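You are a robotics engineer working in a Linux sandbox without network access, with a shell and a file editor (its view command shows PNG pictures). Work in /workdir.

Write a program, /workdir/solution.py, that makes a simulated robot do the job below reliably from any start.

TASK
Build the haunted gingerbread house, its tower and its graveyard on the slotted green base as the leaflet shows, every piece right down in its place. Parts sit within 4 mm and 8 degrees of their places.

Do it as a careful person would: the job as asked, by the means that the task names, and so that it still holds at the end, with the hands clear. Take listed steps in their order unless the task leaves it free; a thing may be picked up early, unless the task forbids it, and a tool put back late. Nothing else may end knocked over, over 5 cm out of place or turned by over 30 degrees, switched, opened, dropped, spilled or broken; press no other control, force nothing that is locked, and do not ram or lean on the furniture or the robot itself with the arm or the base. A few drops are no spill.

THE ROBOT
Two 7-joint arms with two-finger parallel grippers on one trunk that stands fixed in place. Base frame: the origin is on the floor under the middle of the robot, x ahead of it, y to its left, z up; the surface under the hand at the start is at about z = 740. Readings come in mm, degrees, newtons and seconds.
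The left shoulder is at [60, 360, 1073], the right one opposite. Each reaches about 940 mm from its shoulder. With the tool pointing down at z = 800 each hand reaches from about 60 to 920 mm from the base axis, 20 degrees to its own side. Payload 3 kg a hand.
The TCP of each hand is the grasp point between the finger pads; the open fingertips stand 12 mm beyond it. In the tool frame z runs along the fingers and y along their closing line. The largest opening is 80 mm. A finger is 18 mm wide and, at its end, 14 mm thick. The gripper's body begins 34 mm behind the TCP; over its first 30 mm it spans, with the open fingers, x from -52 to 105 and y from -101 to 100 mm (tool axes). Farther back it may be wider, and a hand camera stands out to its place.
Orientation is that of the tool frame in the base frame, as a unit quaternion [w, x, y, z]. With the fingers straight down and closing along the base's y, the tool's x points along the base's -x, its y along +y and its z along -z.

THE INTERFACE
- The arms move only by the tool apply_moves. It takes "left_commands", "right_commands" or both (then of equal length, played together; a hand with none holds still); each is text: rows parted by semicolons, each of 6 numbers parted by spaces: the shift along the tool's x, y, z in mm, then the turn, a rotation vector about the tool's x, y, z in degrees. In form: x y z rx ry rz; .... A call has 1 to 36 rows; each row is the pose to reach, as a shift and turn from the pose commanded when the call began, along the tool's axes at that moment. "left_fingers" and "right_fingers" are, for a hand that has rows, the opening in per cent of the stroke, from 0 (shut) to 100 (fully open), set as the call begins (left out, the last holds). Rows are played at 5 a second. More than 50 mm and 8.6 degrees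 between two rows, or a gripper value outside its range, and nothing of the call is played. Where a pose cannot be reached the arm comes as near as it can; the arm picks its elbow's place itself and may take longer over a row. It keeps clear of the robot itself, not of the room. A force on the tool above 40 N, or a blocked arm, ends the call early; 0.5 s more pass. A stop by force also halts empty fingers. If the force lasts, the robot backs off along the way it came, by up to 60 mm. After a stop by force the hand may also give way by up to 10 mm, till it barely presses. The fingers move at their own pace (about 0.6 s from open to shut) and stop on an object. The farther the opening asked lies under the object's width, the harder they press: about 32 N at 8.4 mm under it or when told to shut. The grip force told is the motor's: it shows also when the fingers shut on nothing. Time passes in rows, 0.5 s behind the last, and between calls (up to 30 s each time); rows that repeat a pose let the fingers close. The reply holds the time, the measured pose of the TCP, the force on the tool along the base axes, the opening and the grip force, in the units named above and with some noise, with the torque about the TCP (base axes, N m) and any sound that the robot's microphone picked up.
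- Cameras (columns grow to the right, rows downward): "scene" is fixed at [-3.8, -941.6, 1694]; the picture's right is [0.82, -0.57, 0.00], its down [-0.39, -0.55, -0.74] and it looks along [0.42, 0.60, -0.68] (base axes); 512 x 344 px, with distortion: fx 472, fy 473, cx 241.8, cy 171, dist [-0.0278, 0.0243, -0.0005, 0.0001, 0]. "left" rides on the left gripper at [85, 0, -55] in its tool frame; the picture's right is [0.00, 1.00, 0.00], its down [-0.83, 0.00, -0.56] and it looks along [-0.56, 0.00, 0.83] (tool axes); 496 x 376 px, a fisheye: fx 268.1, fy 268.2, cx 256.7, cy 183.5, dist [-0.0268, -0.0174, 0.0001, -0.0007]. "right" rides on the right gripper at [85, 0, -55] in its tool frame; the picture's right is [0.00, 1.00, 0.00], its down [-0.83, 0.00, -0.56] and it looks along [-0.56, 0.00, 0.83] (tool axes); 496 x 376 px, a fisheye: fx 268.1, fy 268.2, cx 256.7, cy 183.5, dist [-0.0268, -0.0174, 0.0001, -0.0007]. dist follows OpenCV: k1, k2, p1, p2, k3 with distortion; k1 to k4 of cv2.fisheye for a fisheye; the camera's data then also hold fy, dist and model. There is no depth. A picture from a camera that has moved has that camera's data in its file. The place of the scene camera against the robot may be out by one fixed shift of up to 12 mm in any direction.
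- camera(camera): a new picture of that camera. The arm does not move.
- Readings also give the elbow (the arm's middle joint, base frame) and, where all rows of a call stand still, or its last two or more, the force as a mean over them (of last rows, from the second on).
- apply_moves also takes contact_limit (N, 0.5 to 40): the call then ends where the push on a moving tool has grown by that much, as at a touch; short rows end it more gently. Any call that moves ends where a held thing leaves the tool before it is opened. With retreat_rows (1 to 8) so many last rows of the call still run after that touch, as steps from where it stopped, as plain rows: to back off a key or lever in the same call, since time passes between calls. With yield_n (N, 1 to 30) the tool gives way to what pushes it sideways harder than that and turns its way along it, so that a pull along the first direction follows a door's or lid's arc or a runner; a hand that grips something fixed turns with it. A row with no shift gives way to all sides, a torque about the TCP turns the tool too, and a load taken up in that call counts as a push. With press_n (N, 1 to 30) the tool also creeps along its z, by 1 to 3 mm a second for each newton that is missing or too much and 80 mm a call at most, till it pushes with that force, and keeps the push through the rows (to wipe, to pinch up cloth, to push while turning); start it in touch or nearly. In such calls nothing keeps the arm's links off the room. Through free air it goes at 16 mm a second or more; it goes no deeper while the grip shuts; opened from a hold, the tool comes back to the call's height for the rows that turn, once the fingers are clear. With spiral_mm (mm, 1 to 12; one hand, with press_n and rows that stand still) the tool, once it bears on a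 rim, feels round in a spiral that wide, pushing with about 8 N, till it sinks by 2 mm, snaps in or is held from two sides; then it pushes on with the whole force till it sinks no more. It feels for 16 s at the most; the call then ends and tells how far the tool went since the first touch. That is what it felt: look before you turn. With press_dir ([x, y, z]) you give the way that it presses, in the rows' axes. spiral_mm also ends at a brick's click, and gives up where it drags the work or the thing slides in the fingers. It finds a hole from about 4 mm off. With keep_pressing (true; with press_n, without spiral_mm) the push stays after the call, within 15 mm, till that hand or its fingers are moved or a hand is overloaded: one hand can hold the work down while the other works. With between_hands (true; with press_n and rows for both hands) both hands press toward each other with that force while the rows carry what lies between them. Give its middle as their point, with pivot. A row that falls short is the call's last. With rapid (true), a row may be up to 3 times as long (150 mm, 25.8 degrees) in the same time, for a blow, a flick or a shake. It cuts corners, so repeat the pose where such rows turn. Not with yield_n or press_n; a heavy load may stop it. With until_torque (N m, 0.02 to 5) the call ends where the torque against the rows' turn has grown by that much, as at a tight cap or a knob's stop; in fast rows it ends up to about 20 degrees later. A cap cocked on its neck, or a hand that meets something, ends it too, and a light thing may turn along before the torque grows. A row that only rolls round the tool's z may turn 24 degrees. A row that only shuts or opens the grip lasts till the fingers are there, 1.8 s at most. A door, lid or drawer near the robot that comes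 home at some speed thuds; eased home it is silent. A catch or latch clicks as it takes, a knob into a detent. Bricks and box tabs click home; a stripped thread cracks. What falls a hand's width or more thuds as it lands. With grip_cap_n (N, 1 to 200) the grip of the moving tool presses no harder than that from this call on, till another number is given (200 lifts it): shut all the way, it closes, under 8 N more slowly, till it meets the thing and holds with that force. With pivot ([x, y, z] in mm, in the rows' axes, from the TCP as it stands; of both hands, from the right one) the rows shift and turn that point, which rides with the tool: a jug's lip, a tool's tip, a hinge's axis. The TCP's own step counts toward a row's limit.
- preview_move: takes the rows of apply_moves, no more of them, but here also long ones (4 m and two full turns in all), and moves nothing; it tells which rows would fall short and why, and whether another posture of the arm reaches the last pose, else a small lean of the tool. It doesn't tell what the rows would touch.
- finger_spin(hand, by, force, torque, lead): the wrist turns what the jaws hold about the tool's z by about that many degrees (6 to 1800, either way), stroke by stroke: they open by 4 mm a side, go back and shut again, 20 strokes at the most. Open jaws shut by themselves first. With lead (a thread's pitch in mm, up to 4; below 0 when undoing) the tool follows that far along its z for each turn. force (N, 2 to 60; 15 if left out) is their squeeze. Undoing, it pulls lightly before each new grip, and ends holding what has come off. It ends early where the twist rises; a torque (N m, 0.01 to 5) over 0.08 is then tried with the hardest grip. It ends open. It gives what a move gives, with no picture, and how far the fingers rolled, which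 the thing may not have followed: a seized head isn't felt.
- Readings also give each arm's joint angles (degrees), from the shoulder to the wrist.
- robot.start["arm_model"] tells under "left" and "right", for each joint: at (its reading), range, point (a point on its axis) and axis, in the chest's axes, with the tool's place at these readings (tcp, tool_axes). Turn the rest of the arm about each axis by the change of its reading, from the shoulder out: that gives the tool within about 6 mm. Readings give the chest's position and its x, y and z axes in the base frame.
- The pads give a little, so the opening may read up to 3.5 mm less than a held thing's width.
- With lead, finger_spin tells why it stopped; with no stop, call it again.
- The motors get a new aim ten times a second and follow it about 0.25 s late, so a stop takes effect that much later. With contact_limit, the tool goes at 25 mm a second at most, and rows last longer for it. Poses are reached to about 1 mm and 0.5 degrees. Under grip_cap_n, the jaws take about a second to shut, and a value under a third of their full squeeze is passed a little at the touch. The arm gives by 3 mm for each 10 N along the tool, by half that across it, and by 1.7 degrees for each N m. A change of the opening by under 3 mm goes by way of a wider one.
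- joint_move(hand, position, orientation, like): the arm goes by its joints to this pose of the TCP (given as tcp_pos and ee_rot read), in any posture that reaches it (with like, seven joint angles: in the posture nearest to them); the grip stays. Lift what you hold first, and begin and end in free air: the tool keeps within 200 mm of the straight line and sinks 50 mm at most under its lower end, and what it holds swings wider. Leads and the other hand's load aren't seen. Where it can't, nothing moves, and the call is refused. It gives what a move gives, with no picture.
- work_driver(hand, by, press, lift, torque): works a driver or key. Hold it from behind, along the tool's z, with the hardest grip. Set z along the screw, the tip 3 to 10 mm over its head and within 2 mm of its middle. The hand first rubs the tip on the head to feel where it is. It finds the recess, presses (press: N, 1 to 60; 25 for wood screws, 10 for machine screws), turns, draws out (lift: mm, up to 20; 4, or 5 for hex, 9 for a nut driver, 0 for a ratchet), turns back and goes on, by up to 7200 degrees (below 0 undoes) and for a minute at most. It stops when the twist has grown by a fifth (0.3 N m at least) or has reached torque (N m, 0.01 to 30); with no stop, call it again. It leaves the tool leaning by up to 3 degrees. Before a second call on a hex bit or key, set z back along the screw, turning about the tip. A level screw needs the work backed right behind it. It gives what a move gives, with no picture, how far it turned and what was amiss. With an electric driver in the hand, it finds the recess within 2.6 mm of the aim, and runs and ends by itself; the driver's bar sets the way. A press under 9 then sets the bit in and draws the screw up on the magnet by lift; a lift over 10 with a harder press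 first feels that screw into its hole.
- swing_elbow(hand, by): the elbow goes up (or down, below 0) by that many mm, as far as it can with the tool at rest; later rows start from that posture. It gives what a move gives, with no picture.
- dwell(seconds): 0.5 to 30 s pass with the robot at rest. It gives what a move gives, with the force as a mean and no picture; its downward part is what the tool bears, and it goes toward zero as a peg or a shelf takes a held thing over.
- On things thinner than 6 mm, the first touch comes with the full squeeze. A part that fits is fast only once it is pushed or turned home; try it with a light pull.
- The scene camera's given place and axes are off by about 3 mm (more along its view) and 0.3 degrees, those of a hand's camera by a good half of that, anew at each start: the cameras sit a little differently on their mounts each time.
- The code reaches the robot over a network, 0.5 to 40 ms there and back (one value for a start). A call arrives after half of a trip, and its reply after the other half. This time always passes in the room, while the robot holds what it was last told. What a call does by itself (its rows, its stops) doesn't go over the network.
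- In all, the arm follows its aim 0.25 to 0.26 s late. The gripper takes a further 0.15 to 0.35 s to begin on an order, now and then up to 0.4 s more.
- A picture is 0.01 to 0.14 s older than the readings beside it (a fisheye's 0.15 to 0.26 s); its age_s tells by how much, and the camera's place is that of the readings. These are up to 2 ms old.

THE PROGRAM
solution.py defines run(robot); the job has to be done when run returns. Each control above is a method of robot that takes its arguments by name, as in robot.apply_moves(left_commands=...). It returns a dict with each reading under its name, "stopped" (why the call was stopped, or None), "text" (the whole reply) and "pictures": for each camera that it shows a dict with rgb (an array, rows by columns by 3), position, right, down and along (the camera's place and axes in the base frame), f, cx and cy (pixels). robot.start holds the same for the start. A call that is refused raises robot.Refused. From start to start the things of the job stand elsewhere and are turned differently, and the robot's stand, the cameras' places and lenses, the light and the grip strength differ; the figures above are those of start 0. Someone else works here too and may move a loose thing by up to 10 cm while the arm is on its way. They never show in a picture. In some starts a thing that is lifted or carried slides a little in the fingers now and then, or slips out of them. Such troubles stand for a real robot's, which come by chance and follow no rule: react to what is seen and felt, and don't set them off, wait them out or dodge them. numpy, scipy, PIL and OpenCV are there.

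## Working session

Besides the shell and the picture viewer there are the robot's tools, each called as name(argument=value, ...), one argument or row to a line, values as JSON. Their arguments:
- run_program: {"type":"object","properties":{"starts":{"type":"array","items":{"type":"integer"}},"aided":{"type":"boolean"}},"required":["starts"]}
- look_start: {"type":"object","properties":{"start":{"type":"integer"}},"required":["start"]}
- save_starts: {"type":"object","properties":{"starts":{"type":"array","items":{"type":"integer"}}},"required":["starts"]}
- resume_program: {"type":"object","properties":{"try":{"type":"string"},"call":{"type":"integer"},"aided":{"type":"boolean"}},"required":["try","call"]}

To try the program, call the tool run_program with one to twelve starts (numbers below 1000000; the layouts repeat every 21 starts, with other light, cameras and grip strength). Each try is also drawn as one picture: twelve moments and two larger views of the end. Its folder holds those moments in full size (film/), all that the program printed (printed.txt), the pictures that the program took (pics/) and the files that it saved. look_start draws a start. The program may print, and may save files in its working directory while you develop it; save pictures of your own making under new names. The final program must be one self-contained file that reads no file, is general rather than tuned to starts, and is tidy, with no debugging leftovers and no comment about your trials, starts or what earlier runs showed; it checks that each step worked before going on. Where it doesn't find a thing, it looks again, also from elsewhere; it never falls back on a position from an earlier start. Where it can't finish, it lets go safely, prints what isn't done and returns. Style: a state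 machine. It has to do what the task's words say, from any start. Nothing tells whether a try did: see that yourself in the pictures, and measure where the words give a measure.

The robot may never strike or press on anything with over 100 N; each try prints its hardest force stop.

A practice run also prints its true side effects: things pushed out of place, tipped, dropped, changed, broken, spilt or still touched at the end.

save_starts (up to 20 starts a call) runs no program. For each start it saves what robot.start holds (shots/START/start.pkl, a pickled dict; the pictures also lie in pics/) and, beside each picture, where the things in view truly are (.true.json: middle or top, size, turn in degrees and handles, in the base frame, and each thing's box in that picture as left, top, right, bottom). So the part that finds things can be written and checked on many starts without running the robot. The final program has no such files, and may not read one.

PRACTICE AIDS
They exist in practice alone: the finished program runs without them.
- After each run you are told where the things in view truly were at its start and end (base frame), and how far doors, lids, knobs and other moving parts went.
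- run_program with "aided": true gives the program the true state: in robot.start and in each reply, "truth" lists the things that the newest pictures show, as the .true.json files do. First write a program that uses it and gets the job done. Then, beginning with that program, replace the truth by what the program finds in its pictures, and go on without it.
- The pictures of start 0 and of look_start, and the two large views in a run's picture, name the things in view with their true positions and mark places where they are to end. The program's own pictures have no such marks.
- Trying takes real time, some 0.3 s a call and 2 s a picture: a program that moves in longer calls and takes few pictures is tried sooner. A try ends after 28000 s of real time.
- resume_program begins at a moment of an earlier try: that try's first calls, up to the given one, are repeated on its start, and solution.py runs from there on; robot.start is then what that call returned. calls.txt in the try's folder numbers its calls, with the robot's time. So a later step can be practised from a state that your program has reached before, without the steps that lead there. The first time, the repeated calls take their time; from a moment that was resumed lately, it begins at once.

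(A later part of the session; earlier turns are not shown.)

```bash
cd /workdir/dev; cat src/70_search.py src/80_eyes.py
```

```text
# ----------------------------------------------------------------------------------------------
# Finding things in the pictures
# ----------------------------------------------------------------------------------------------

MAP_STEP = 4.0
MAP = np.stack(np.meshgrid(np.arange(250, 1200, MAP_STEP), np.arange(-800, 700, MAP_STEP), [0], indexing="ij"), -1)[:, :, 0]
MARKED = 0.1
# Steps (x, y and a turn) over the table, to the next poses on the level, and to the next poses at any tilt.
SWEEP = np.array(list(product(range(-2, 3), range(-2, 3), [0], [0], [0])), float)
TIPPING = np.array(list(product((0, -1, 1), repeat=5)), float)
SLIDING = TIPPING[~TIPPING[:, 2:4].any(1)]


@cache
def telling_spots(shape, count):
    """Spots of equal area, spread over the shape's telling faces."""
    spots = shape.spots
    if shape.radius > 100:
        spots = spots[(spots["colour"] != PALE) & (spots["normal"] @ (0, -0.3, 1) > 0.5)]
    total = np.cumsum(spots["area"])
    spots = spots[np.searchsorted(total, (np.arange(count) + 0.5) / count * total[-1])]
    spots["area"] = total[-1] / count
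    return spots


def moved(poses, pivot, steps):
    """Each pose after each step, the turn being about the pivot in its own frame."""
    pivots = carry(poses, pivot[None])[:, None, 0]
    result = np.tile(np.eye(4), (len(poses), len(steps), 1, 1))
    result[..., :3, :3] = Rotation.from_rotvec(steps[:, 2:], degrees=True).as_matrix() @ poses[:, None, :3, :3]
    result[..., :3, 3] = pivots + steps[:, :3] * (1, 1, 0) - result[..., :3, :3] @ pivot
    return result


@cache
def tumbles(kind):
    """Turns that spread evenly over all the ways in which a part of this kind may lie."""
    rolls = [0] if kind.sides == ROUND else range(0, 360 // kind.sides, 30)
    return np.array([turn(z=heading) @ turn(x=tilt) @ turn(z=roll)
                     for heading, tilt, roll in product(range(0, 360, 30), range(0, 181, 30), rolls) if tilt % 180 or not roll])


def read_marks(views, kind, pose, others):
    """The turn about the part's own axis that best lays its marks where the views show them, how much
    of them then shows, and what share that is of those in sight."""
    if kind.marks is None:
        return np.eye(4), 0.0, 0.0
    angles = np.arange(-180 / kind.faces, 180 / kind.faces, 1.5) if kind.faces < kind.sides else np.zeros(1)
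    shown, seen = mark_shares(views, kind, pose @ np.array([turn(z=angle) for angle in angles]), others)
    best = np.argmax(shown - 1e-4 * np.abs(angles))
    share = shown[best] / (seen[best] + 0.5)
    return turn(z=angles[best]), shown[best] * (share > MARKED), share


def seatings(kind, pose):
    """The poses that a part may have in the socket for this pose: upright or, if it is a panel, leaning."""
    upright = shift(*pose[:3, 3]) @ turn(z=yaw_of(pose))
    return [upright @ turn(x=lean) for lean in ((0, -7, 7) if kind.sides == 2 and kind.peg else (0,))]


class Lie(Enum):
    SEATED = auto()
    LOOSE = auto()
    PROPPED = auto()


@dataclass
class Sighting:
    """A pose, how the part lies there, and what the views say of it: their verdict, how well the part's
    colours fill it, and what read_marks tells."""
    pose: np.ndarray
    lie: Lie
    verdict: Verdict
    fill: float
    spin: np.ndarray = None
    faced: float = 0.0
    marked: float = 0.0

    @property
    def worth(self):
        worth = self.verdict.edges + 0.4 * (self.fill - self.verdict.around) + 0.5 * self.marked
        worth += 0.08 * (self.lie is Lie.SEATED and self.pose[2, 2] > 0.998) - 0.06 * (self.lie is Lie.PROPPED)
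        return worth * self.verdict.seen / (self.verdict.seen + 50)


class Search:
    """The search for one thing: first for patches of its colours that nothing known explains, then
    for the poses that cover most of such a patch, which are then fitted and judged by their edges."""

    def __init__(self, views, world, thing):
        self.views, self.world, self.thing, self.shape = views, world, thing, thing.shape
        self.others = world.seen(thing)
        self.spots = telling_spots(self.shape, 200 if self.shape.radius > 100 else 70)
        self.pivot = self.spots["at"].mean(0)
        self.size = np.sqrt(np.mean(dot(self.spots["at"] - self.pivot, self.spots["at"] - self.pivot)))
        explained = [other for other in self.others if other is not world.bench and not (other is world.base and thing.kind)]
        screens = screens_of(explained) + ([(PATH, world.base.pose)] if thing.kind and not thing.seated else [])
        self.fields = [view.field * view.bare(screens) for view in views]
        self.clues = [{colour: (self.chance(view, colour) - 0.35) * field for colour in np.unique(self.spots["colour"])}
                      for view, field in zip(views, self.fields)]

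    def chance(self, view, colour):
        if colour not in (PALE, STONE):
            return view.chances(colour)
        return view.chances(colour) * np.maximum(view.relief, 1 - view.bare(screens_of([self.world.bench])))

    def resting(self, poses):
        """The poses at the height at which the thing would rest."""
        if self.thing.kind:
            return self.world.laid_down(self.shape, poses)
        poses[..., 2, 3] = self.thing.level
        return poses

    def seeds(self, count):
        """The middles of the likeliest patches on a map of the table."""
        points = MAP.copy()
        if self.thing.kind:
            points[..., 2] = self.world.floor(points) + 0.9 * self.size
        else:
            points[..., 2] = self.thing.level + self.pivot[2]
        colours = [colour for colour in self.clues[0] if (self.spots["colour"] == colour).mean() > 0.15]
        sums = np.zeros((1 + len(colours), *MAP.shape[:2]), np.float32)
        for view, field, clues in zip(self.views, self.fields, self.clues):
            pixels, pictures = view.pixels(points), [field] + [np.abs(clues[colour] + 0.35 * field) for colour in colours]
            sums += view.scale(points) * np.array([sample(picture, pixels) for picture in pictures])
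        shares = [cv2.GaussianBlur((total / (sums[0] + 0.5)) ** 1.5, (0, 0), 0.4 * self.size / MAP_STEP) for total in sums[1:]]
        share = np.prod(shares, axis=0) ** (1 / len(shares))
        if self.thing.kind:
            ways = np.rint(circle(1.5 * self.shape.radius / MAP_STEP, 16)[:8]).astype(int)
            share -= 0.8 * np.max([np.minimum(np.roll(share, way, (0, 1)), np.roll(share, -way, (0, 1))) for way in ways], axis=0)
        found = []
        while len(found) < count and share.max() > 0.05:
            cell = np.unravel_index(share.argmax(), share.shape)
            found.append(points[cell])
            share[np.linalg.norm(points - points[cell], axis=-1) < 1.5 * self.size] = 0
        return found

    def cover(self, poses, chosen):
        """For each pose, the clues that the thing would cover in the chosen views, and its area there."""
        at, normals = carry(poses, self.spots["at"]), self.spots["normal"] @ np.swapaxes(poses[..., :3, :3], -1, -2)
        total, area = np.zeros((2, *poses.shape[:-2]))
        for number in chosen:
            view, sight = self.views[number], self.views[number].eye - at
            pixels = view.pixels(at)
            sizes = np.maximum(0, np.einsum("...i,...i", sight, normals)) * np.einsum("...i,...i", sight, sight) ** -1.5
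            for colour, clue in self.clues[number].items():
                which = self.spots["colour"] == colour
                total += dot(sample(clue, pixels[..., which, :]), sizes[..., which])
            area += dot(sample(self.fields[number], pixels), sizes)
        return total, area

    def best_views(self, place, count=5):
        """The numbers of the views that show most of what is at this place."""
        points = place + self.size * np.vstack([np.zeros(3), np.eye(3), -np.eye(3)[:2]])
        worths = np.array([sample(field, view.pixels(points)).mean() * view.scale(place)
                           for view, field in zip(self.views, self.fields)])
        return [number for number in np.argsort(-worths)[:count] if worths[number] > 0.15]

    def stands(self):
        """The ways in which the thing may stand or lie, by its tilt. The bench and the leaflet face the robot."""
        kind = self.thing.kind
        if kind:
            spans = [(tilt, 0, 360 if tilt % 180 else 360 / kind.sides) for tilt in kind.rests]
        else:
            spans = [(0, 0, 360) if self.thing is self.world.base else (0, -130, -49)]
        return [np.array([turn(z=heading) @ turn(x=tilt) for heading in np.arange(*span, 20)]) for tilt, *span in spans]

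    def rough_poses(self, seed, stands, chosen, resting, nudges):
        """The resting poses near the seed that cover most, each unlike the others."""
        poses, steps, step = shift(*seed) @ stands @ shift(*-self.pivot), SWEEP, 0.45 * self.size
        rounds = ((6, 1), (4, 0.5), (3, 0.25), (3, 0.12)) if nudges is SLIDING else ((16, 1), (10, 0.5), (8, 0.4), (6, 0.25), (6, 0.12))
        for keep, share in rounds:
            trials = resting(moved(poses, self.pivot, steps * (step, step, 20, 20, 20) * share))
            totals = self.cover(trials, chosen)[0]
            ranked, poses, steps = trials[np.arange(len(trials)), totals.argmax(1)][np.argsort(-totals.max(1))], [], nudges
            for pose in ranked:
                if len(poses) < keep and all(apart(pose, other)[1] > 35 for other in poses):
                    poses.append(pose)
            poses = np.array(poses)
        return poses

    def propped_poses(self, seed, chosen):
        """Rough poses at any tilt, on the table, mat, racks and base or on top of the other parts near the seed."""
        points = np.concatenate([self.shape.corners, self.shape.skin[::len(self.shape.skin) // 90]])
        near = [other for other in self.others if other.kind
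                and np.linalg.norm((other.middle - seed)[:2]) < 0.6 * (other.shape.radius + self.shape.radius)]
        for props in [[]] + [near] * bool(near):
            resting = partial(laid_on, Terrain([self.world.bench, self.world.base] + props).heights, points)
            yield from self.rough_poses(seed, tumbles(self.thing.kind), chosen[:3], resting, TIPPING)

    def sighting(self, pose, lie, chosen):
        """The pose fitted to the chosen views, and what they say of it."""
        views, kind = [self.views[number] for number in chosen], self.thing.kind
        turning = 0.001 if kind and kind.sides == ROUND else 1
        if not kind:
            guess, reaches = level_guess(self.thing, pose), (16, 10, 6, 3, 2)
        elif lie is Lie.SEATED:
            guess, reaches = Guess(self.thing, pose, pose, (0.8, 0.8, 0.3, 1, 0.5, 30 * turning / kind.shape.radius)), (3, 2, 1.5)
        elif lie is Lie.PROPPED:
            guess, reaches = level_guess(self.thing, pose, 8, 4, 10, 20), (6, 5, 3.5, 2.5, 2)
        elif kind.peg and angle_between(pose[:3, 2], UP) < 3:
            guess, reaches = level_guess(self.thing, pose, 8, 0.4, 0.3, 20 * turning), (5, 3.5, 2.5, 2)
        else:
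            guess, reaches = level_guess(self.thing, pose, 8, 2, 4, 20), (5, 3.5, 2.5, 2)
        fit(views, [guess], self.others, reaches)
        pose = guess.pose
        total, area = self.cover(pose, chosen)
        found = Sighting(pose, lie, judge(views, self.shape, pose, self.others), total / (0.65 * area + 1e-12))
        if kind:
            found.spin, found.faced, found.marked = read_marks(views, kind, pose, self.others)
        if kind and lie is not Lie.SEATED:
            sunk = max(0, self.resting(pose)[2, 3] - pose[2, 3])
            found.pose, found.verdict.edges = shift(z=sunk) @ pose, found.verdict.edges - 0.05 * max(0, sunk - 2)
        return found

    def sightings(self, seed):
        kind, chosen = self.thing.kind, self.best_views(seed, 5 if self.thing.kind else 8)
        if not chosen:
            return []
        trials = [(pose, Lie.LOOSE) for stands in self.stands()
                  for pose in self.rough_poses(seed, stands, chosen, self.resting, SLIDING)]
        if kind:
            sockets = [pose for pose in map(self.world.goal, self.world.sockets(self.thing))
                       if np.linalg.norm((pose[:3, 3] - seed)[:2]) < 25]
            trials += [(pose, Lie.SEATED) for socket in sockets for pose in seatings(kind, socket)]
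        if self.thing.fallen:
            trials += [(pose, Lie.PROPPED) for pose in self.propped_poses(seed, chosen)]
        return [self.sighting(pose, lie, chosen) for pose, lie in trials]

    def near(self, poses, seated):
        """The best of the sightings that begin at these poses."""
        lie = Lie.SEATED if seated else Lie.LOOSE
        return max((self.sighting(pose, lie, range(len(self.views))) for pose in poses), key=lambda found: found.worth)

    def best(self, seeds):
        return max((found for seed in seeds for found in self.sightings(seed)), key=lambda found: found.worth, default=None)


# ----------------------------------------------------------------------------------------------
# Looking
# ----------------------------------------------------------------------------------------------

# The right hand's stops for a survey, in the bench's frame (x, y, z, heading); the left's are their mirror images.
SURVEY_STOPS = ((90, -130, 255, -10), (420, -110, 255, 15), (300, 20, 255, 0), (130, 0, 200, 80), (-40, 0, 180, -50))
# Poses of a camera that looks at the origin from one unit away.
OUTLOOKS = np.array([turn(z=heading) @ turn(x=-90 - rise) @ shift(z=-1) @ turn(z=roll)
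                     for heading, rise, roll in product(range(0, 360, 20), (22, 38, 55, 75), (180, 135, 225, 90, 270))])
SEARCH_ORDER = ("roof", "spire", "wide drum", "slim drum", "chimney", "pumpkin", "window gable", "door gable",
                "side wall", "tree", "fence", "gravestone", "ghost")
LIKELY, CLEAR = 0.45, 0.35


class Eyes:
    """Takes pictures with the hands' cameras and keeps the world in step with them."""

    def __init__(self, body):
        self.body, self.world = body, body.world
        self.cameras, self.calibrated = {hand: Camera() for hand in HANDS}, False

    def grippers(self, *hands):
        return [(gripper_shape(round(self.body.gap(hand))), self.body.tool(hand)) for hand in hands]

    def look(self, *hands):
        """New views, one from each of these hands, brought into line with the base and the bench."""
        body = self.body
        body.rest()
        pictures = [body.robot.camera(camera=hand)["pictures"][hand] for hand in hands]
        body.drifts.update({hand: np.eye(4) for hand in hands})
        body.place_loads()
        views = [View(picture, self.cameras[hand], self.grippers(*HANDS)) for hand, picture in zip(hands, pictures)]
        if self.calibrated:
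            self.align(views, [self.world.base, self.world.bench], (4.5, 3, 2, 1.5))
        return views

    def align(self, views, grounds, reaches, across=0.6, heading=0.15):
        """Fits new views and these grounds to each other, and notes the drifts of the hands that took them."""
        guesses = [level_guess(ground, ground.pose, across, heading=heading) for ground in grounds]
        fit(views, guesses, self.world.seen(), reaches, drifting=True)
        for guess in guesses:
            self.world.put_ground(guess.thing, guess.pose)
        for hand, view in product(HANDS, views):
            if view.camera is self.cameras[hand]:
                self.body.drifts[hand] = view.given @ view.drift @ inverse(view.given)
        for view in views:
            view.grippers = self.grippers(*HANDS)
        self.body.place_loads()

    def lens(self, hand):
        return self.body.tool(hand) @ LENS

    def outlook(self, hand, spots, distances, others, taken):
        """The cost and the posture of this hand's best view of these spots (places and normals) past the
        other things. It is to look along none of the lines of sight already taken."""
        body, arm, (at, normals) = self.body, self.body.arms[hand], spots
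        lenses = np.tile(OUTLOOKS, (len(distances), 1, 1, 1))
        lenses[..., :3, 3] = at.mean(0) + lenses[..., :3, 3] * np.reshape(distances, (-1, 1, 1))
        lenses = lenses.reshape(-1, 4, 4)
        tools = lenses @ inverse(LENS)
        joints, costs = arm.solve(tools)
        costs += (angle_between(tools[:, :3, 2], -UP) / 60) ** 2 + np.linalg.norm(lenses[:, :3, 3] - at.mean(0), axis=1) / 90
        costs += np.linalg.norm((joints - body.joints(hand)) * JOINT_WEIGHTS, axis=1) / 120
        costs += sum(5 * (lenses[:, :3, 2] @ sight).clip(-1 if body.loads[OTHER[hand]] else 0, 1) ** 2 for sight in taken)
        balls = body.balls(OTHER[hand]) if body.loads[OTHER[hand]] else body.arms[OTHER[hand]].trunk
        screens = screens_of(others) + (self.grippers(OTHER[hand]) if body.loads[OTHER[hand]] else [])
        live = np.nonzero(np.isfinite(costs))[0]
        live = live[body.room_along(hand, joints[live], body.terrain(), balls, (STROKE, 40)) > 14]
        eyes, which = np.unique(lenses[live, :3, 3].round(), axis=0, return_inverse=True)
        shown = np.array([dot(unit(eye - at), normals).clip(0, 0.6) @ in_sight(eye, at, screens) for eye in eyes])
        if not shown.any():
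            return np.inf, None
        costs = costs[live] + 6 * (1 - shown[which.ravel()] / shown.max())
        return costs.min(), joints[live[costs.argmin()]]

    def move_to_see(self, hands, thing, taken=(), distances=(170, 240, 330), spots=None):
        """Brings the best placed of these hands to where its camera sees the thing, or these spots of it,
        well. Returns that hand, or None."""
        spots = telling_spots(thing.shape, 40) if spots is None else spots
        spots = carry(thing.pose, spots["at"]), spots["normal"] @ thing.pose[:3, :3].T
        outlooks = {hand: self.outlook(hand, spots, distances, self.world.seen(thing), taken) for hand in hands}
        hand = min(hands, key=lambda hand: outlooks[hand][0])
        if outlooks[hand][1] is None:
            return None
        try:
            self.body.travel(hand, outlooks[hand][1], STROKE if self.body.gap(hand) < STROKE - 5 else None)
        except Setback as setback:
            print(f"looking: {setback}")
            return None
        return hand

    def look_closely(self, thing, views=(), **options):
        """A close view of the thing, if one can be had, from a side that these views do not show it from."""
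        taken = [unit(thing.middle - view.eye) for view in views]
        hand = self.move_to_see(HANDS, thing, taken, **options)
        return self.look(hand) if hand else []

    def find_ground(self, thing, views, seeds=1):
        """Searches the views for the base, the bench or the leaflet. Returns whether it was found."""
        search = Search(views, self.world, thing)
        found = search.best(search.seeds(seeds))
        if found is None or found.worth < CLEAR:
            return False
        if thing.pose is None or thing is self.world.leaflet:
            thing.pose = found.pose
        else:
            self.world.put_ground(thing, found.pose)
        return True

    def shows(self, ground, views):
        verdict = judge(views, ground.shape, ground.pose, self.world.seen(ground))
        return verdict.edges > 0.55 or verdict.seen < 150

    def follow_ground(self, ground, views):
        """Fits new views to the base or the bench alone, searching for it if it has moved. Returns whether they show it."""
        self.align(views, [ground], (2, 1.5))
        if not self.shows(ground, views):
            self.align(views, [ground], (12, 8, 5, 3, 1.5), 10, 4)
        if not self.shows(ground, views) and self.find_ground(ground, views):
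            self.align(views, [ground], (4.5, 3, 2, 1.5), 3, 1)
        return self.shows(ground, views)

    def calibrate(self, views):
        """Fits the base, the bench, the cameras' mounts and the views' drifts together."""
        world = self.world
        guesses = [level_guess(ground, ground.pose) for ground in (world.base, world.bench)]
        fit(views, guesses, world.seen(), (6, 4, 3, 2, 1.5), True, list(self.cameras.values()))
        for guess in guesses:
            world.put_ground(guess.thing, guess.pose)
        self.calibrated = True

    def first_sight(self):
        """Finds the base and the bench roughly, from where the hands are or else from above the table."""
        world, body = self.world, self.body
        views = self.look(*HANDS)
        for ahead, aside in ((0, 0), (150, 100), (150, -150)):
            if all(thing.pose is not None or self.find_ground(thing, views) for thing in (world.base, world.bench)):
                return
            for hand, arm in body.arms.items():
                above = shift(430 + ahead, (1 + aside / 360) * arm.shoulder[1] / 1.5, 1120) @ DOWN
                body.travel(hand, arm.solve(above[None])[0][0])
                views += self.look(hand)
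        raise Setback("the base or its mat is not to be seen")

    def survey_views(self, aside):
        """Views of the whole bench, from stops that are moved aside by so much."""
        views = []
        for hand, side in zip(HANDS, (-1, 1)):
            stops = [shift(side * (x + aside), y - abs(aside), z) @ turn(z=90 + side * heading) for x, y, z, heading in SURVEY_STOPS]
            postures, strains = self.body.arms[hand].solve(self.world.bench.pose @ np.array(stops) @ DOWN)
            for joints in postures[np.isfinite(strains)]:
                self.body.travel(hand, joints, STROKE if self.body.gap(hand) < STROKE - 5 else None)
                views += self.look(hand)
            self.body.park(hand)
        return views

    def take(self, part, found):
        """Notes a sighting. The heading that marks gave before stays, unless this sighting shows them as well."""
        part.pose, part.seated, part.doubt = found.pose, found.lie is Lie.SEATED, int(found.lie is not Lie.SEATED)
        if found.faced >= min(part.faced, WELL_FACED):
            part.pose, part.faced = found.pose @ found.spin, found.faced

    def confirm(self, part, views):
        """Fits the part to the views near where it was. Returns whether they show it there."""
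        found = Search(views, self.world, part).near(seatings(part.kind, part.pose) if part.seated else [part.pose], part.seated)
        if found.worth > LIKELY:
            self.take(part, found)
        return found.worth > LIKELY

    def search(self, part, views, seeds=None):
        """Searches the views for the part, all over or near the seeds. Returns whether it was found."""
        part.pose, part.seated, part.faced = None, False, 0.0
        search = Search(views, self.world, part)
        found = search.best(search.seeds(5 if part.name == "ghost" else 3) if seeds is None else seeds)
        if found is not None and found.worth > LIKELY:
            self.take(part, found)
        return part.pose is not None

    def make_sure(self, part, views):
        """Takes close views of a part that a search has found, until they agree with the search."""
        close = []
        for _ in range(4):
            before = part.pose
            close += self.look_closely(part, close)
            if not self.search(part, views + close, None if part.name == "ghost" else [part.middle]):
                if not self.search(part, views + close):
                    return
            same = np.linalg.norm(carry(before, part.shape.middle) - part.middle) < 6
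            if same and angle_between(before[:3, 2], part.pose[:3, 2]) < 12:
                break
        self.find_face(part, close)

    def find_face(self, part, views):
        """Looks at a part that has one face from where that face may be, until it is seen well."""
        views = list(views)
        for _ in range(4):
            if part.kind.faces > 1 or part.faced > WELL_FACED:
                return
            close = self.look_closely(part, views[-1:] * (not part.faced), spots=part.kind.marks)
            views, part.faced = views + close, 0.0
            if not close or not self.confirm(part, views):
                return

    def survey(self, aside):
        """Looks the whole bench over and finds the parts that are not in their places yet."""
        world = self.world
        if world.bench.pose is None or world.base.pose is None:
            self.first_sight()
        views = self.survey_views(aside)
        if not (self.find_ground(world.base, views) and self.find_ground(world.bench, views)):
            raise Setback("the base or its mat is not to be seen")
        self.calibrate(views)
        self.find_ground(world.leaflet, views, 3)
        spare = sorted(world.spare_parts(), key=lambda part: SEARCH_ORDER.index(part.name))
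        for part in spare:
            racks = [socket for socket in world.sockets(part) if socket.on == "bench" and socket.kind == part.name]
            if part.pose is None and part.kind.sides == 2 and racks:
                part.pose, part.seated = world.goal(racks[0]), True
        doubted = [part for part in spare if part.pose is None or not self.confirm(part, views)]
        for part in doubted:
            part.pose = None
        for part in [part for part in doubted if self.search(part, views)]:
            self.make_sure(part, views)
        for part in doubted:
            part.fallen |= part.pose is None

    def find_again(self, part):
        """Looks for a part around where it was last known to be. Returns whether it was found."""
        views = []
        for _ in range(2):
            views += self.look_closely(part, views, distances=(300,))
        last = part.pose
        for ground in (self.world.bench, self.world.base):
            if not self.shows(ground, views):
                self.follow_ground(ground, views)
        if views and self.search(part, views):
            self.make_sure(part, views)
        return part.pose is not None and part.pose is not last

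    def measure_load(self, hand, views):
        """Fits the part in this hand to the views. Returns whether they show it there."""
        part, in_tool = self.body.loads[hand]
        tool, others, best = self.body.tool(hand), self.world.seen(part), (0, None)
        frame, cocking = tool @ shift(z=PAD_Z), 0.25 if self.body.gap(hand) < 10 else 1.2
        for x, z, swing in product((0, -5, 5), (0, 5), (0, -12, 12)):
            first = frame @ shift(x, 0, z) @ turn(y=swing) @ inverse(frame) @ tool @ in_tool
            loose = 1 if x or z or swing else 0.4
            guess = Guess(part, first, frame, (3 * loose, 0.6, 3 * loose, cocking, 8 * loose, cocking))
            fit(views, [guess], others, (4, 3, 2, 1.5))
            edges = judge(views, part.shape, guess.pose, others).edges - 0.1 * (loose - 0.4)
            best = max(best, (edges, guess.pose), key=lambda found: found[0])
            if best[0] > 0.75:
                break
        if best[0] < CLEAR:
            return False
        part.pose = best[1]
        spin, faced, _ = read_marks(views, part.kind, part.pose, others)
        if part.kind.faces > 1 and faced > min(part.faced, WELL_FACED):
            part.pose, part.faced = part.pose @ spin, faced
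        self.body.loads[hand] = part, inverse(tool) @ part.pose
        return True

    def measure_seat(self, part, goal, views):
        """Fits a part that should be seated at the goal, from further sides if these views do not show it
        sitting right. Returns whether it does sit right, or None if it is not to be seen there."""
        views = list(views)
        for more in (True, True, False):
            search = Search(views, self.world, part)
            found = search.near(seatings(part.kind, goal), True)
            raised = search.near([shift(z=rise) @ goal for rise in (5, PEG)], True)
            found = raised if raised.worth > found.worth + 0.1 else found
            right = np.linalg.norm(carry(found.pose, part.shape.middle) - carry(goal, part.shape.middle)) < 3
            right &= angle_between(found.pose[:3, 2], UP) < 4
            close = [] if (right and found.worth > 0.6) or not more else self.look_closely(part, views[-2:])
            if not close:
                break
            views += close
        if found.worth < LIKELY:
            return None
        self.take(part, found)
        return right
```

```bash
cd /workdir/dev; cat src/90_builder.py; cat hooks.py drops.py snap.py build.py
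```

```text
# ----------------------------------------------------------------------------------------------
# The job
# ----------------------------------------------------------------------------------------------

class State(Enum):
    SURVEY = auto()
    PLAN = auto()
    FIND = auto()
    PICK = auto()
    DRAW = auto()
    LIFT = auto()
    CARRY = auto()
    INSERT = auto()
    CHECK = auto()
    INSPECT = auto()
    RECOVER = auto()
    FINISH = auto()
    DONE = auto()


@dataclass
class Aim:
    """Where the part in the hand is to go: the place, its twist there, the arm's posture and the opening to let go."""
    place: Place
    twist: int
    joints: np.ndarray
    opening: float


# Where a part may wait to be measured, in the frame of its goal.
HOVERS = [(x, y, z) for z in (22, 36, 60, 100) for x, y in ((0, 0), (0, 8), (0, -8), (8, 0), (-8, 0))]
TOUCH, PRESS = 6.0, 9.0
PATIENCE, MOST_STEPS = 3, 90


class Builder:
    """The state machine. Each state is a method that returns the next one."""

    def __init__(self, robot):
        self.world = World()
        self.body = Body(robot, self.world)
        self.eyes = Eyes(self.body)
        self.leg = self.aim = self.origin = None
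        self.path, self.early, self.counts = [], [], Counter()

    def run(self):
        state = State.SURVEY
        while state is not State.DONE:
            if self.count(len(self.world.open_places())) > MOST_STEPS:
                state = State.FINISH
            try:
                state = getattr(self, state.name.lower())()
            except (Setback, self.body.robot.Refused) as setback:
                print(f"{state.name.lower()}: {setback}")
                state = State.DONE if state is State.FINISH else State.RECOVER
        for place in self.world.open_places():
            print(f"not done: step {place.step}, {place.kind}")

    def count(self, event):
        """Counts an event and returns how often it has now happened."""
        self.counts[event] += 1
        return self.counts[event]

    def survey(self):
        """Finds everything, and the way along which the base has to be drawn, if it has."""
        world = self.world
        self.eyes.survey((-40, 0, 40)[self.count("survey") % 3])
        if any(part.pose is None for part in world.parts) and self.count(("missing", len(world.open_places()))) == 1:
            return State.SURVEY
        self.path = base_path(world, self.body.arms) if world.places[1].part is None and self.counts["draw"] < 3 else []
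        self.early = None
        return State.PLAN

    def plan(self):
        """Chooses the next leg: a part that is in the way, the base, or the leaflet's next part."""
        world, arms = self.world, self.body.arms
        if not world.open_places():
            return State.INSPECT
        if self.early is None:
            self.early = swept_parts(world, self.path) if self.path else shut_in(world, arms)
        while self.early:
            part = self.early[0]
            self.leg = part.pose is not None and self.count(part) < 6 and leg_aside(world, arms, part)
            if self.leg:
                return State.PICK
            self.early.remove(part)
        if self.path and world.places[0].part:
            self.leg = handle_leg(world, arms, world.places[0], self.path)
            if self.leg:
                return State.PICK
            self.path = []
        self.leg = best_leg(world, arms, world.open_places()[0])
        if self.leg:
            return State.PICK
        return State.SURVEY if self.count(("no way", world.open_places()[0])) < 4 else State.FINISH

    def find(self):
        """Looks for a part that is not where it was thought to be."""
        part, self.early = self.leg.part, None
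        self.world.reopen(part)
        if self.eyes.find_again(part):
            return State.PLAN
        part.pose, part.fallen = None, True
        return State.SURVEY

    def pick(self):
        """Checks from close by where the part is, and grips it."""
        body, leg = self.body, self.leg
        hand, part, planned = leg.hand, leg.part, leg.part.pose
        hover = planned @ leg.grasp @ shift(z=-APPROACH)
        part.misgrips.append(planned @ leg.grasp)
        body.travel(hand, body.arms[hand].solve(hover[None], leg.joints[None])[0][0], leg.opening)
        part.misgrips.pop()
        if not self.eyes.confirm(part, self.eyes.look(hand)):
            return State.FIND
        distance, angle = apart(planned @ leg.grasp, part.pose @ leg.grasp)
        if distance > 5 or angle > 10:
            return State.PLAN
        tool = part.pose @ leg.grasp
        met = self.reach_for(tool)
        if not met:
            body.fingers(hand, 0)
        if met or not -5 < body.gap(hand) - leg.width < 3:
            print(f"pick: the fingers {'met something at' if met else 'did not close on'} the {part.name}")
            part.misgrips.append(tool)
            part.fallen = not part.seated
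            body.fingers(hand, leg.opening)
            body.slide(hand, hover, 15)
            return State.FIND
        offset = twisted(twist_of(inverse(tool) @ body.tool(hand)) * (1, 0, 1, 0, 1, 0))
        body.loads[hand], self.aim, self.counts["setback"] = (part, inverse(leg.grasp @ offset)), None, 0
        return State.DRAW if self.path and leg.place.part is part else State.LIFT

    def reach_for(self, tool):
        """Brings the open fingers to this pose, or by touch to just above the floor if they are to be that
        low. Returns why they were stopped before, if they were."""
        body, hand = self.body, self.leg.hand
        low = Terrain([self.world.bench, self.world.base]).finger_room(tool[None], self.leg.opening)[0] < 2.5
        met = body.slide(hand, tool @ shift(z=-28), 15) or body.slide(hand, shift(z=2 * low) @ tool, 5, contact_limit=TOUCH)
        if met:
            return met
        body.settle(hand, shift(z=2 * low) @ tool, 0.7)
        if low and body.slide(hand, shift(z=-3) @ tool, 1, contact_limit=2):
            body.slide(hand, shift(z=0.6) @ body.tool(hand))
        return None

    def draw(self):
        """Draws the base along its path by the side wall in the hand."""
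        body, world, hand = self.body, self.world, self.leg.hand
        handle = inverse(world.base.pose) @ body.tool(hand)
        self.count("draw")
        stopped = body.play(hand, [pose @ handle for pose in self.path], contact_limit=20)
        reached = body.tool(hand) @ inverse(handle)
        world.put_ground(world.base, shift(*reached[:2, 3], BASE_Z) @ turn(z=yaw_of(reached)))
        self.let_go(self.leg.opening)
        world.reopen(self.leg.part)
        if stopped:
            print(f"draw: the base did not go all the way: {stopped}")
        return State.SURVEY

    def lift(self):
        """Lifts the gripped part clear."""
        body, hand, part = self.body, self.leg.hand, self.leg.part
        self.origin = Place(0, part.name, inverse(self.world.bench.pose) @ part.pose, "bench", part.seated)
        part.seated, part.doubt = False, 0
        part.misgrips.append(body.tool(hand))
        body.play(hand, [shift(z=z) @ body.tool(hand) for z in (4, 10, 20, APPROACH)])
        self.keep_hold()
        part.misgrips, part.fallen = [], False
        return State.CARRY

    def holds(self):
        """Whether the leg's part is in the fingers."""
        self.body.place_loads()
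        return self.body.gap(self.leg.hand) > 3

    def keep_hold(self):
        if not self.holds():
            raise Setback(f"the {self.leg.part.name} has left the fingers")

    def goal(self):
        return self.world.goal(self.aim.place) @ self.leg.part.kind.twist(self.aim.twist)

    def take_aim(self):
        """Chooses where and how the part can be let go as it now sits in the fingers."""
        body, world, leg = self.body, self.world, self.leg
        (part, in_tool), arm, terrain = body.loads[leg.hand], body.arms[leg.hand], body.terrain()
        twists = np.arange(part.kind.sides)
        tools = np.array([[part.kind.twist(side) @ inverse(in_tool)] for side in twists])
        grasps = Grasps(tools, np.array([leg.width]), np.zeros(1))
        racks = [socket for socket in world.sockets(part) if socket.on == "bench"]
        racks.sort(key=lambda socket: socket.kind != part.name)
        for place in [leg.place] * (self.counts["setback"] < PATIENCE) + racks + [self.origin]:
            end = stances(terrain, arm, grasps, world.goal(place), place.socket)
            costs = end.put_cost[:, 0] + np.linalg.norm((end.joints[:, 0] - body.joints(leg.hand)) * JOINT_WEIGHTS, axis=1) / 150
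            if place is world.open_places()[0]:
                costs += heading_costs(part)
            if self.aim and self.aim.place is place:
                costs += 2 * np.array([apart(tool, body.tool(leg.hand))[1] > 9 for tool in end.tools[:, 0]])
            elif place is leg.place:
                costs += 1.5 * (twists != leg.twist)
            if costs.min() < np.inf:
                twist = costs.argmin()
                self.aim = Aim(place, twist, end.joints[twist, 0], end.put_opening[twist, 0])
                return
        raise Setback(f"there is nowhere to put the {part.name} as it is held")

    def hover_posture(self):
        """A posture that holds the part over its goal, with some room around it."""
        body, hand, goal = self.body, self.leg.hand, self.goal()
        level = turn(z=yaw_of(goal))[:3, :3]
        tools = np.array([shift(*(level @ hover)) @ goal @ inverse(body.loads[hand][1]) for hover in HOVERS])
        postures, strains = body.arms[hand].solve(tools, np.tile(self.aim.joints, (len(tools), 1)))
        rooms = body.room_along(hand, postures, body.terrain(), body.arms[OTHER[hand]].trunk, [self.leg.width])
        return postures[np.where(np.isfinite(strains), np.minimum(rooms, 5), -np.inf).argmax()]

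    def carry(self):
        """Brings the part over its goal, where both cameras measure the one against the other."""
        body, eyes, hand, part = self.body, self.eyes, self.leg.hand, self.leg.part
        self.take_aim()
        body.travel(hand, self.hover_posture())
        self.keep_hold()
        watcher = eyes.move_to_see([OTHER[hand]], part, [unit(part.middle - eyes.lens(each)[:3, 3])
                                                         for each in (HANDS if self.counts["setback"] else [hand])])
        views = eyes.look(hand, *[watcher] * bool(watcher))
        self.keep_hold()
        ground, below = self.world.ground(self.aim.place), self.world.below(self.aim.place)
        if not eyes.follow_ground(ground, views):
            raise Setback(f"the {ground.name} is not where it was")
        if below and not eyes.confirm(below.part, views):
            if self.counts["setback"] >= PATIENCE - 1:
                self.world.reopen(below.part)
            raise Setback(f"the {below.kind} is not in its place")
        if not eyes.measure_load(hand, views):
            raise Setback(f"the {part.name} does not show in the fingers")
        self.take_aim()
        goal = self.goal()
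        aside, angle = np.linalg.norm((goal - part.pose)[:2, 3]), apart(goal, part.pose)[1]
        return State.INSERT if aside < 14 and angle < 12 else State.CARRY

    def insert(self):
        """Lowers the part until it touches; if it is not down yet, presses and feels for the socket."""
        body, hand, part, socket = self.body, self.leg.hand, self.leg.part, self.aim.place.socket
        tool = self.goal() @ inverse(body.loads[hand][1])
        hover, above = body.tool(hand), shift(z=PEG + 3) @ tool

        def height():
            return body.tool(hand)[2, 3] - tool[2, 3]

        def press(**options):
            down = body.tool(hand)[:3, :3].T @ -UP
            body.play(hand, [body.tool(hand)], press_n=PRESS, press_dir=down.round(4).tolist(), **options)

        stopped = body.slide(hand, shift(z=max(height(), PEG + 6)) @ tool, 5, contact_limit=TOUCH)
        stopped = stopped or body.slide(hand, above, 4, contact_limit=TOUCH)
        if not stopped:
            body.settle(hand, above, 0.3)
            body.slide(hand, shift(z=-4) @ tool, 2, contact_limit=TOUCH if socket else 3)
        self.keep_hold()
        if socket and PEG / 2 < height() < PEG + 4:
            press(spiral_mm=4)
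        if socket and 2 < height() < PEG / 2:
            press()
        self.keep_hold()
        short = height()
        if short > PEG / 2:
            body.slide(hand, shift(z=hover[2, 3] - body.tool(hand)[2, 3]) @ body.tool(hand), 8)
            raise Setback(f"the {part.name} stopped {short:.0f} mm short")
        self.let_go(self.aim.opening)
        part.seated = socket
        return State.CHECK

    def let_go(self, opening):
        body, hand = self.body, self.leg.hand
        body.fingers(hand, opening)
        body.loads[hand] = None
        body.play(hand, [body.tool(hand) @ shift(z=-back) for back in (4, 12, 24, APPROACH)])

    def check(self):
        """Looks whether the part that was let go sits right; only then is its place filled."""
        eyes, part, place = self.eyes, self.leg.part, self.aim.place
        if place is not self.world.open_places()[0]:
            part.stopovers, self.early = part.stopovers + 1, None
        if not place.socket:
            part.doubt = 2
            return State.PLAN
        views = eyes.look(*[hand for hand in HANDS if hand == self.leg.hand or not self.body.is_parked(hand)])
        eyes.follow_ground(self.world.ground(place), views)
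        right = eyes.measure_seat(part, self.goal(), views)
        if right is None:
            part.fallen = True
            return State.FIND
        if not right:
            print(f"check: the {part.name} does not sit right")
        elif place is self.world.open_places()[0] and place.kind == part.name and self.faces_right(part, place):
            self.world.fill(place, part)
        return State.PLAN

    def faces_right(self, part, place):
        """Whether a part with one face looks the way that the leaflet shows, or can be turned no better."""
        if part.kind.faces > 1:
            return True
        part.faced = 0.0
        self.eyes.find_face(part, [])
        return part.faced < FACED or self.count("face") > 3 or apart(part.pose, self.world.goal(place))[1] < 6

    def inspect(self):
        """Looks the finished work over. A part that no longer sits right is placed again."""
        world, eyes, views = self.world, self.eyes, []
        for _ in range(3):
            views += eyes.look_closely(world.base, views, distances=(300, 380))
        eyes.follow_ground(world.base, views)
        for place in world.places[::-1]:
            part = place.part
            verdict = judge(views, part.shape, part.pose, world.seen(part))
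            if verdict.edges > LIKELY or verdict.seen < 100 or world.bears(place):
                continue
            if not eyes.measure_seat(part, part.pose, views):
                print(f"inspect: the {part.name} no longer sits right")
                world.reopen(part)
        return State.PLAN if world.open_places() and self.count("inspect") < 3 else State.FINISH

    def recover(self):
        """After a setback: goes on with the part if it is still held, else looks for it or at everything."""
        body = self.body
        body.rest()
        if not any(body.loads.values()):
            return State.SURVEY
        if self.holds() and self.count("setback") < 2 * PATIENCE:
            return State.CARRY
        part = self.leg.part
        self.set_down()
        part.pose, part.doubt, part.fallen = self.world.laid_down(part.shape, part.pose), 15, True
        return State.FIND

    def set_down(self):
        """Lowers what is still in the fingers until it touches, and lets go."""
        body, hand = self.body, self.leg.hand
        if self.holds():
            body.slide(hand, shift(z=-300) @ body.tool(hand), 5, contact_limit=3)
            body.place_loads()
            self.let_go(min(STROKE, body.gap(hand) + 10))
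        else:
            body.loads[hand] = None
            body.fingers(hand, 12)

    def finish(self):
        """Lets go and takes the hands away."""
        if any(self.body.loads.values()):
            self.set_down()
        for hand in HANDS:
            self.body.park(hand)
        return State.DONE


def run(robot):
    Builder(robot).run()
import time, pickle, resource, builtins, traceback
_T0=time.time(); _LOG=[]; _B=[None]; _LAST=[None]; _F=open('dbg.txt','w')
def _p(*a): builtins.print(*a,file=_F,flush=True)
def print(*a): _p('!!',*a); builtins.print(*a)
def _r(a,n=1): return np.round(np.asarray(a,float),n).tolist()
def _tw(a,b):
    d=inverse(a)@b; return _r(np.r_[d[:3,3],rotation_vector(d[:3,:3])])
def _wrap(cls,name,after):
    f=getattr(cls,name)
    def g(self,*a,**k):
        r=f(self,*a,**k); after(self,r,*a,**k); return r
    setattr(cls,name,g)
def _state(name):
    f=getattr(Builder,name)
    def g(self):
        c=time.process_time(); _B[0]=self
        try:
            r=f(self); _snap(self,r)
            if _STOP and _STOP(self,name,r): return State.DONE
            return r
        finally:
            l=self.leg
            _p(f"[{self.body.reading['clock']:.0f}s c{_N[0]} p{_N[1]} cpu{time.process_time()-c:.1f}] {name}"+(f" {l.part.name} {l.hand} cost {l.cost:.1f} w{l.width:.0f} lean {angle_between((l.part.pose@l.grasp)[:3,2],-UP):.0f} -> {l.place.on} {l.place.kind} step {l.place.step}" if l and name=='plan' and l.part.pose is not None else ''))
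            w=self.world
            _LOG.append((name,_N[0],_N[1],[(t.pose,t.seated,t.faced,t.doubt) for t in [w.base,w.bench,w.leaflet]+w.parts],[w.parts.index(p.part) if p.part else None for p in w.places],{h:(c.mount,c.tints) for h,c in self.eyes.cameras.items()} if name=='survey' else None))
            pickle.dump((_LOG,_V),open('log.pkl','wb'))
    setattr(Builder,name,g)
for _n in State:
    if _n is not State.DONE: _state(_n.name.lower())
_N=[0,0]; _V=[]; _RESUME=None; _STOP=None
class _Robot:
    def __init__(s,r): s.r=r; s.start=r.start; s.Refused=r.Refused
    def __getattr__(s,n):
        def g(**k):
            _N[0]+=1; _N[1]+=n=='camera'
            r=getattr(s.r,n)(**k)
            if n=='apply_moves' and (r['stopped'] or 'press_n' in k):
                h='left' if 'left_commands' in k else 'right'
                _p('      stop:',str(r['stopped'])[:70],'F',r[h+'_contact_force'],'spiral' if 'spiral_mm' in k else 'press' if 'press_n' in k else '',[v for q,v in r.items() if 'first touch' in q])
            if n=='apply_moves': _LAST[0]=k,r['text']
            snd=[(q,v) for q,v in r.items() if 'sound' in q or 'heard' in q]
            if snd: _p('      sound',snd)
            return r
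        return g
def _look(self,r,*hands):
    b=self.body; w=self.world
    for h,v in zip(hands,r): _V.append((h,[(b.gap(x),b.tool(x)) for x in HANDS],[t.pose for t in [w.base,w.bench,w.leaflet]+w.parts],self.cameras[h].mount,{x:(w.parts.index(l[0]),l[1]) for x,l in b.loads.items() if l},v.drift))
_wrap(Eyes,'look',_look)
_judge=judge; _last=[None,True]
def judge(views,shape,pose,others):
    v=_judge(views,shape,pose,others)
    if _last[0] is None or _last[1] or v.edges>_last[0].edges: _last[0]=v
    return v
_found=[None]
_wrap(Search,'near',lambda s,r,*a:_found.__setitem__(0,r) if _found[0] is None or r.worth>_found[0].worth else None)
_wrap(Search,'best',lambda s,r,*a:_found.__setitem__(0,r))
def _moved(cls,name,get):
    f=getattr(cls,name)
    def g(self,*a,**k):
        _found[0]=None; _last[:]=None,name!='measure_load'
        t=get(self,*a); p=None if t.pose is None else t.pose.copy(); r=f(self,*a,**k); q=t.pose; v=_found[0].verdict if _found[0] else _last[0]
        _p(f"    {name} {t.name} p{_N[1]}",r,_tw(p,q) if p is not None and q is not None and name!='search' else None if q is None else (_r(q[:3,3]),round(angle_between(q[:3,2],UP)),t.seated),f"e{v.edges:.2f} n{v.seen:.0f}" if v else '',f"w{_found[0].worth:.2f}" if _found[0] else '', f'faced {t.faced:.1f}' if t.faced else '')
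        return r
    setattr(cls,name,g)
for _n in ('follow_ground','confirm','search','measure_seat','find_ground'): _moved(Eyes,_n,lambda s,t,*a:t)
_moved(Eyes,'measure_load',lambda s,h,*a:s.body.loads[h][0])
def _short(self,r,hand,poses,*a,**k):
    if r=='the arm fell short': _p('      SHORT',_LAST[0][0],'\n',_LAST[0][1])
_wrap(Body,'play',_short)
_lg=Builder.let_go
def _let_go(self,o):
    h=self.leg.hand
    if self.aim: _p('    release',_tw(self.goal(),self.leg.part.pose),'F',self.body.reading[h+'_contact_force'],'gap',self.body.gap(h),'lean %.0f'%angle_between(self.body.tool(h)[:3,2],-UP))
    _lg(self,o)
Builder.let_go=_let_go
def run(robot):
    try:
        if _RESUME:
            b,st,n=_load(_RESUME[0],_RESUME[1],_Robot(robot),*_RESUME[2:]); _N[0]=n[0]; b.body.reading=robot.start
            def first(): del b.survey; return State[st]
            b.survey=first; b.run()
        else: Builder(_Robot(robot)).run()
    except Exception: _p(traceback.format_exc()); raise
    w=_B[0].world
    _p('final',[(p.name,_r(p.middle,0)) for p in w.parts if p.pose is not None])
    print('sim %.0f s, real %.0f s, cpu %.0f s, mem %.0f MB'%(_B[0].body.reading['clock'],time.time()-_T0,time.process_time(),resource.getrusage(0).ru_maxrss/1000))
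import io, zlib
_FIXED={**{('k',n):k for n,k in KINDS.items()},**{('s',n):k.shape for n,k in KINDS.items()},('b',0):BASE,('b',1):BENCH,('b',2):LEAFLET}
_IDS={id(v):k for k,v in _FIXED.items()}
class _Pk(pickle.Pickler):
    def persistent_id(s,o): return 'robot' if isinstance(o,_Robot) else _IDS.get(id(o))
def _snap(b,state):
    r=b.body.reading; b.body.reading={k:v for k,v in r.items() if k not in('pictures','arm_model')}
    f=io.BytesIO()
    class P(_Pk):
        def reducer_override(s,o):
            if type(o).__name__ in _CLASSES and type(o) is globals()[type(o).__name__]: return (_new,(type(o).__name__,),o.__dict__)
            return NotImplemented
        def persistent_id(s,o): return 'new' if o is _new else _Pk.persistent_id(s,o)
    P(f).dump((b,state.name,list(_N))); b.body.reading=r
    with open('snaps.pkl','ab') as g: pickle.dump((_N[0],state.name,zlib.compress(f.getvalue())),g)
_CLASSES=('Builder','World','Body','Eyes','Camera','Arm','Thing','Place','Leg','Aim')
def _new(n): return object.__new__(globals()[n])
def _load(folder,call,robot=None,state=None):
    g=open(f'/workdir/runs/{folder}/snaps.pkl','rb')
    while True:
        c,s,z=pickle.load(g)
        if c==call and state in (None,s): break
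    class U(pickle.Unpickler):
        def persistent_load(s,k): return robot if k=='robot' else _new if k=='new' else _FIXED[tuple(k)]
    return U(io.BytesIO(zlib.decompress(z))).load()
_ORDER=[12,13,14,0,3,15,11]; _DROPPED={14,0,3,15,11}; _DIAG=True
_DROP=[]; _RNG=[None]
_play=Body.play
def _dplay(self,hand,poses,opening=None,**o):
    poses=list(poses)
    if _DROP and self.loads[hand] and len(poses)>4 and not o:
        k=int(_DROP.pop()*len(poses))
        if k: _play(self,hand,poses[:k])
        self.place_loads(); _p('    DROP at',_r(self.loads[hand][0].middle,0))
        _play(self,hand,poses[k:k+2],min(80,self.gap(hand)+14))
        _play(self,hand,[self.tool(hand)],0)
        return 'the held thing left the tool'
    return _play(self,hand,poses,opening,**o)
Body.play=_dplay
_init=Builder.__init__
def _dinit(self,robot):
    _init(self,robot); w=self.world
    self.todrop=[w.places[i] for i in _DROPPED]
    if _ORDER: w.places=[w.places[i] for i in _ORDER]
    self.seed=int(robot.start['pictures']['left']['rgb'].sum())%1000
Builder.__init__=_dinit
_lift=Builder.lift
def _dlift(self):
    r=_lift(self); pl=self.world.open_places()[0]
    if pl in self.todrop and self.leg.part.name==pl.kind:
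        self.todrop.remove(pl); self.seed+=1; _DROP.append(np.random.default_rng(self.seed).uniform(0.05,0.95))
    return r
Builder.lift=_dlift
_plan=Builder.plan
def _dplan(self):
    o=self.world.open_places()
    if o and _ORDER and (self.count(('plans',o[0]))>7 or self.counts[('no way',o[0])]>1):
        _p('    SKIP',o[0].kind); self.world.places.remove(o[0])
    return _plan(self)
Builder.plan=_dplan
if _ORDER: Builder.inspect=lambda self: State.FINISH
if _DIAG:
    _G=grasps_of(KINDS['gravestone']); _h=np.abs(_G.tools[0][:,0,1]); _G.costs[(_h>0.1)&(_h<0.95)]-=3
import sys,os; os.chdir('/tmp'); sys.path.insert(0,'/workdir/dev')
from data import *
import data
exec(open('/workdir/dev/hooks.py').read().split('import io, zlib')[1].join(['import io,zlib\n_Robot=type(None)\n','']))
def snaps(folder):
    g=open(f'/workdir/runs/{folder}/snaps.pkl','rb'); out=[]
    while True:
        try: c,s,z=pickle.load(g); out.append((c,s))
        except EOFError: return out
def at(folder,call,state=None): return _load(folder,call,None,state)[0]
import glob,sys
src=''.join(open(f).read() for f in sorted(glob.glob('/workdir/dev/src/*.py'))).rstrip()+'\n'
open('/workdir/dev/sol.py','w').write(src)
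if len(sys.argv)>1:
    extra=''.join('\n\n'+open(f'/workdir/dev/{a}.py').read() for a in sys.argv[1:] if a!='final')
    open('/workdir/solution.py','w').write(src+extra)
```

```bash
cd /workdir/dev; python build.py hooks; cat p2m.py p2.py dg.sh dg2.sh; ls /workdir/runs | tail -8; export OMP_NUM_THREADS=1; (nohup python p2m.py 20 3 16 19 > p2m.out 2>&1 &)
```

```text
from p2 import *
for s in map(int,sys.argv[1:]):
    w=world(s); A=arms(start(s)); t0=time.time(); out=[]
    path=base_path(w,A)
    if path:
        g=path[-1]; sw=swept_parts(w,path)
        out.append(f"BASE {carry(inverse(w.bench.pose),g[:3,3]).round()[:2]} yaw {yaw_of(g):.0f} hardest {hardest_place(w,A,g):.1f} {time.time()-t0:.0f}s")
        for p in sw:
            l=leg_aside(w,A,p); out.append('early '+(do(w,l) if l else 'NONE'))
        w.put_ground(w.base,g)
    for _ in range(6):
        for p in shut_in(w,A):
            l=leg_aside(w,A,p); out.append('shut '+(do(w,l)+('' if l.place.socket else 'lie') if l else 'NONE'))
            if l: break
        else: break
    for pl in w.places:
        for n in range(5):
            l=best_leg(w,A,pl)
            if l is None: out.append('**NONE '+pl.kind); p=w.spare_parts(pl.kind)[0]; p.pose=w.goal(pl); p.seated=True; pl.part=p; break
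            r=do(w,l)
            if l.place is pl and heading_costs(l.part)[l.twist]<10:
                pl.part=l.part
                if l.cost>3 or n: out.append(r+('(head)' if heading_costs(l.part)[l.twist] else ''))
                break
            l.part.stopovers+=1
            out.append(r+'>'+(l.place.on if l.place.socket else 'lie%.0f'%angle_between(l.place.pose[:3,2],UP)))
    print(s,f'{time.time()-t0:.0f}s',' '.join(out),flush=True)
from data import *
def world(s):
    w=World(); M,P=pickle.load(open(f'/workdir/dev/worlds/w{s+42 if s else 63}.pkl','rb'))
    for t,(p,se) in zip([w.base,w.bench,w.leaflet]+w.parts,P): t.pose,t.seated=p,se; t.doubt=t.doubt or (0 if se or not t.kind else 1); t.faced=True
    for p in w.parts:
        if not p.seated: p.pose=w.laid_down(p.shape,p.pose)
    return w
def do(w,leg):
    p=leg.part; p.pose=w.goal(leg.place)@p.kind.twist(leg.twist); p.seated=leg.place.socket; p.doubt=0
    return f"{p.name[:4]}:{leg.hand[0]}{leg.cost:.0f}"
if __name__=='__main__':
  for s in map(int,sys.argv[1:]):
    w=world(s); A=arms(start(s)); t0=time.time(); out=[]
    g=better_base_pose(w,A); out.append('%.0fs'%(time.time()-t0))
    if g is not None:
        path=base_path(w,g); sw=swept_parts(w,path)
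        T=Terrain([w.bench,w.leaflet])
        out.append(f"BASE {carry(inverse(w.bench.pose),g[:3,3]).round()} n{len(path)} room {T.room(carry(np.array(path),BASE_RIM)).min()} swept {[p.name for p in sw]} {time.time()-t0:.0f}s")
        for p in sw:
            l=leg_aside(w,A,p); out.append('early '+(do(w,l) if l else 'NONE'))
        w.put_ground(w.base,g)
    for p in shut_in(w,A):
        l=leg_aside(w,A,p); out.append('shut '+(do(w,l) if l else 'NONE'))
    out.append('%.0fs'%(time.time()-t0))
    for pl in w.places:
        for n in range(4):
            l=best_leg(w,A,pl)
            if l is None: out.append('**NONE '+pl.kind); p=w.spare_parts(pl.kind)[0]; p.pose=w.goal(pl); pl.part=p; break
            r=do(w,l)
            if l.place is pl and heading_costs(l.part)[l.twist]<10:
                pl.part=l.part
                if l.cost>3 or n: out.append(r+('(head)' if heading_costs(l.part)[l.twist] else ''))
                break
            out.append(r+'>'+(l.place.on if l.place.socket else 'lie%.0f'%angle_between(l.place.pose[:3,2],UP)))
    print(s,f'{time.time()-t0:.0f}s',' '.join(out),flush=True)
#!/bin/bash
# dg.sh folder from_time to_time : condensed log
awk -v a=$2 -v b=$3 '{buf=buf $0 "\n"} /^\[[0-9]+s/{t=substr($1,2)+0; if(t>=a&&t<=b) printf "%s",buf; buf=""}' /workdir/runs/$1/dbg.txt | grep -v "follow_ground .* True\|stop: stopped in row . (.* hand): the force on the tool changed\|\] lift\|find_ground .* True" | sed 's/-0\.0,/0,/g; s/ 0\.0,/ 0,/g; s/, /,/g; s/^ *//; s/ cpu[0-9.]*//; s/stopped in row/row/' | cut -c1-${4:-135}
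#!/bin/bash
./dg.sh $1 $2 $3 ${4:-130} | grep -v "\] pick\|\] carry\|\] insert\|\] check\|\] recover\|\] find\|^confirm.*p[0-9]* True .*w[01]\|held thing left the tool$" | sed 's/measure_load/ml/; s/measure_seat/ms/; s/ c[0-9]* p/ p/; s/gravestone/grave/g; s/\.0\([],]\)/\1/g'
016_start74
016_start79
017_start67
018_start0
019_start85
019_start86
019_start89
019_start91
```

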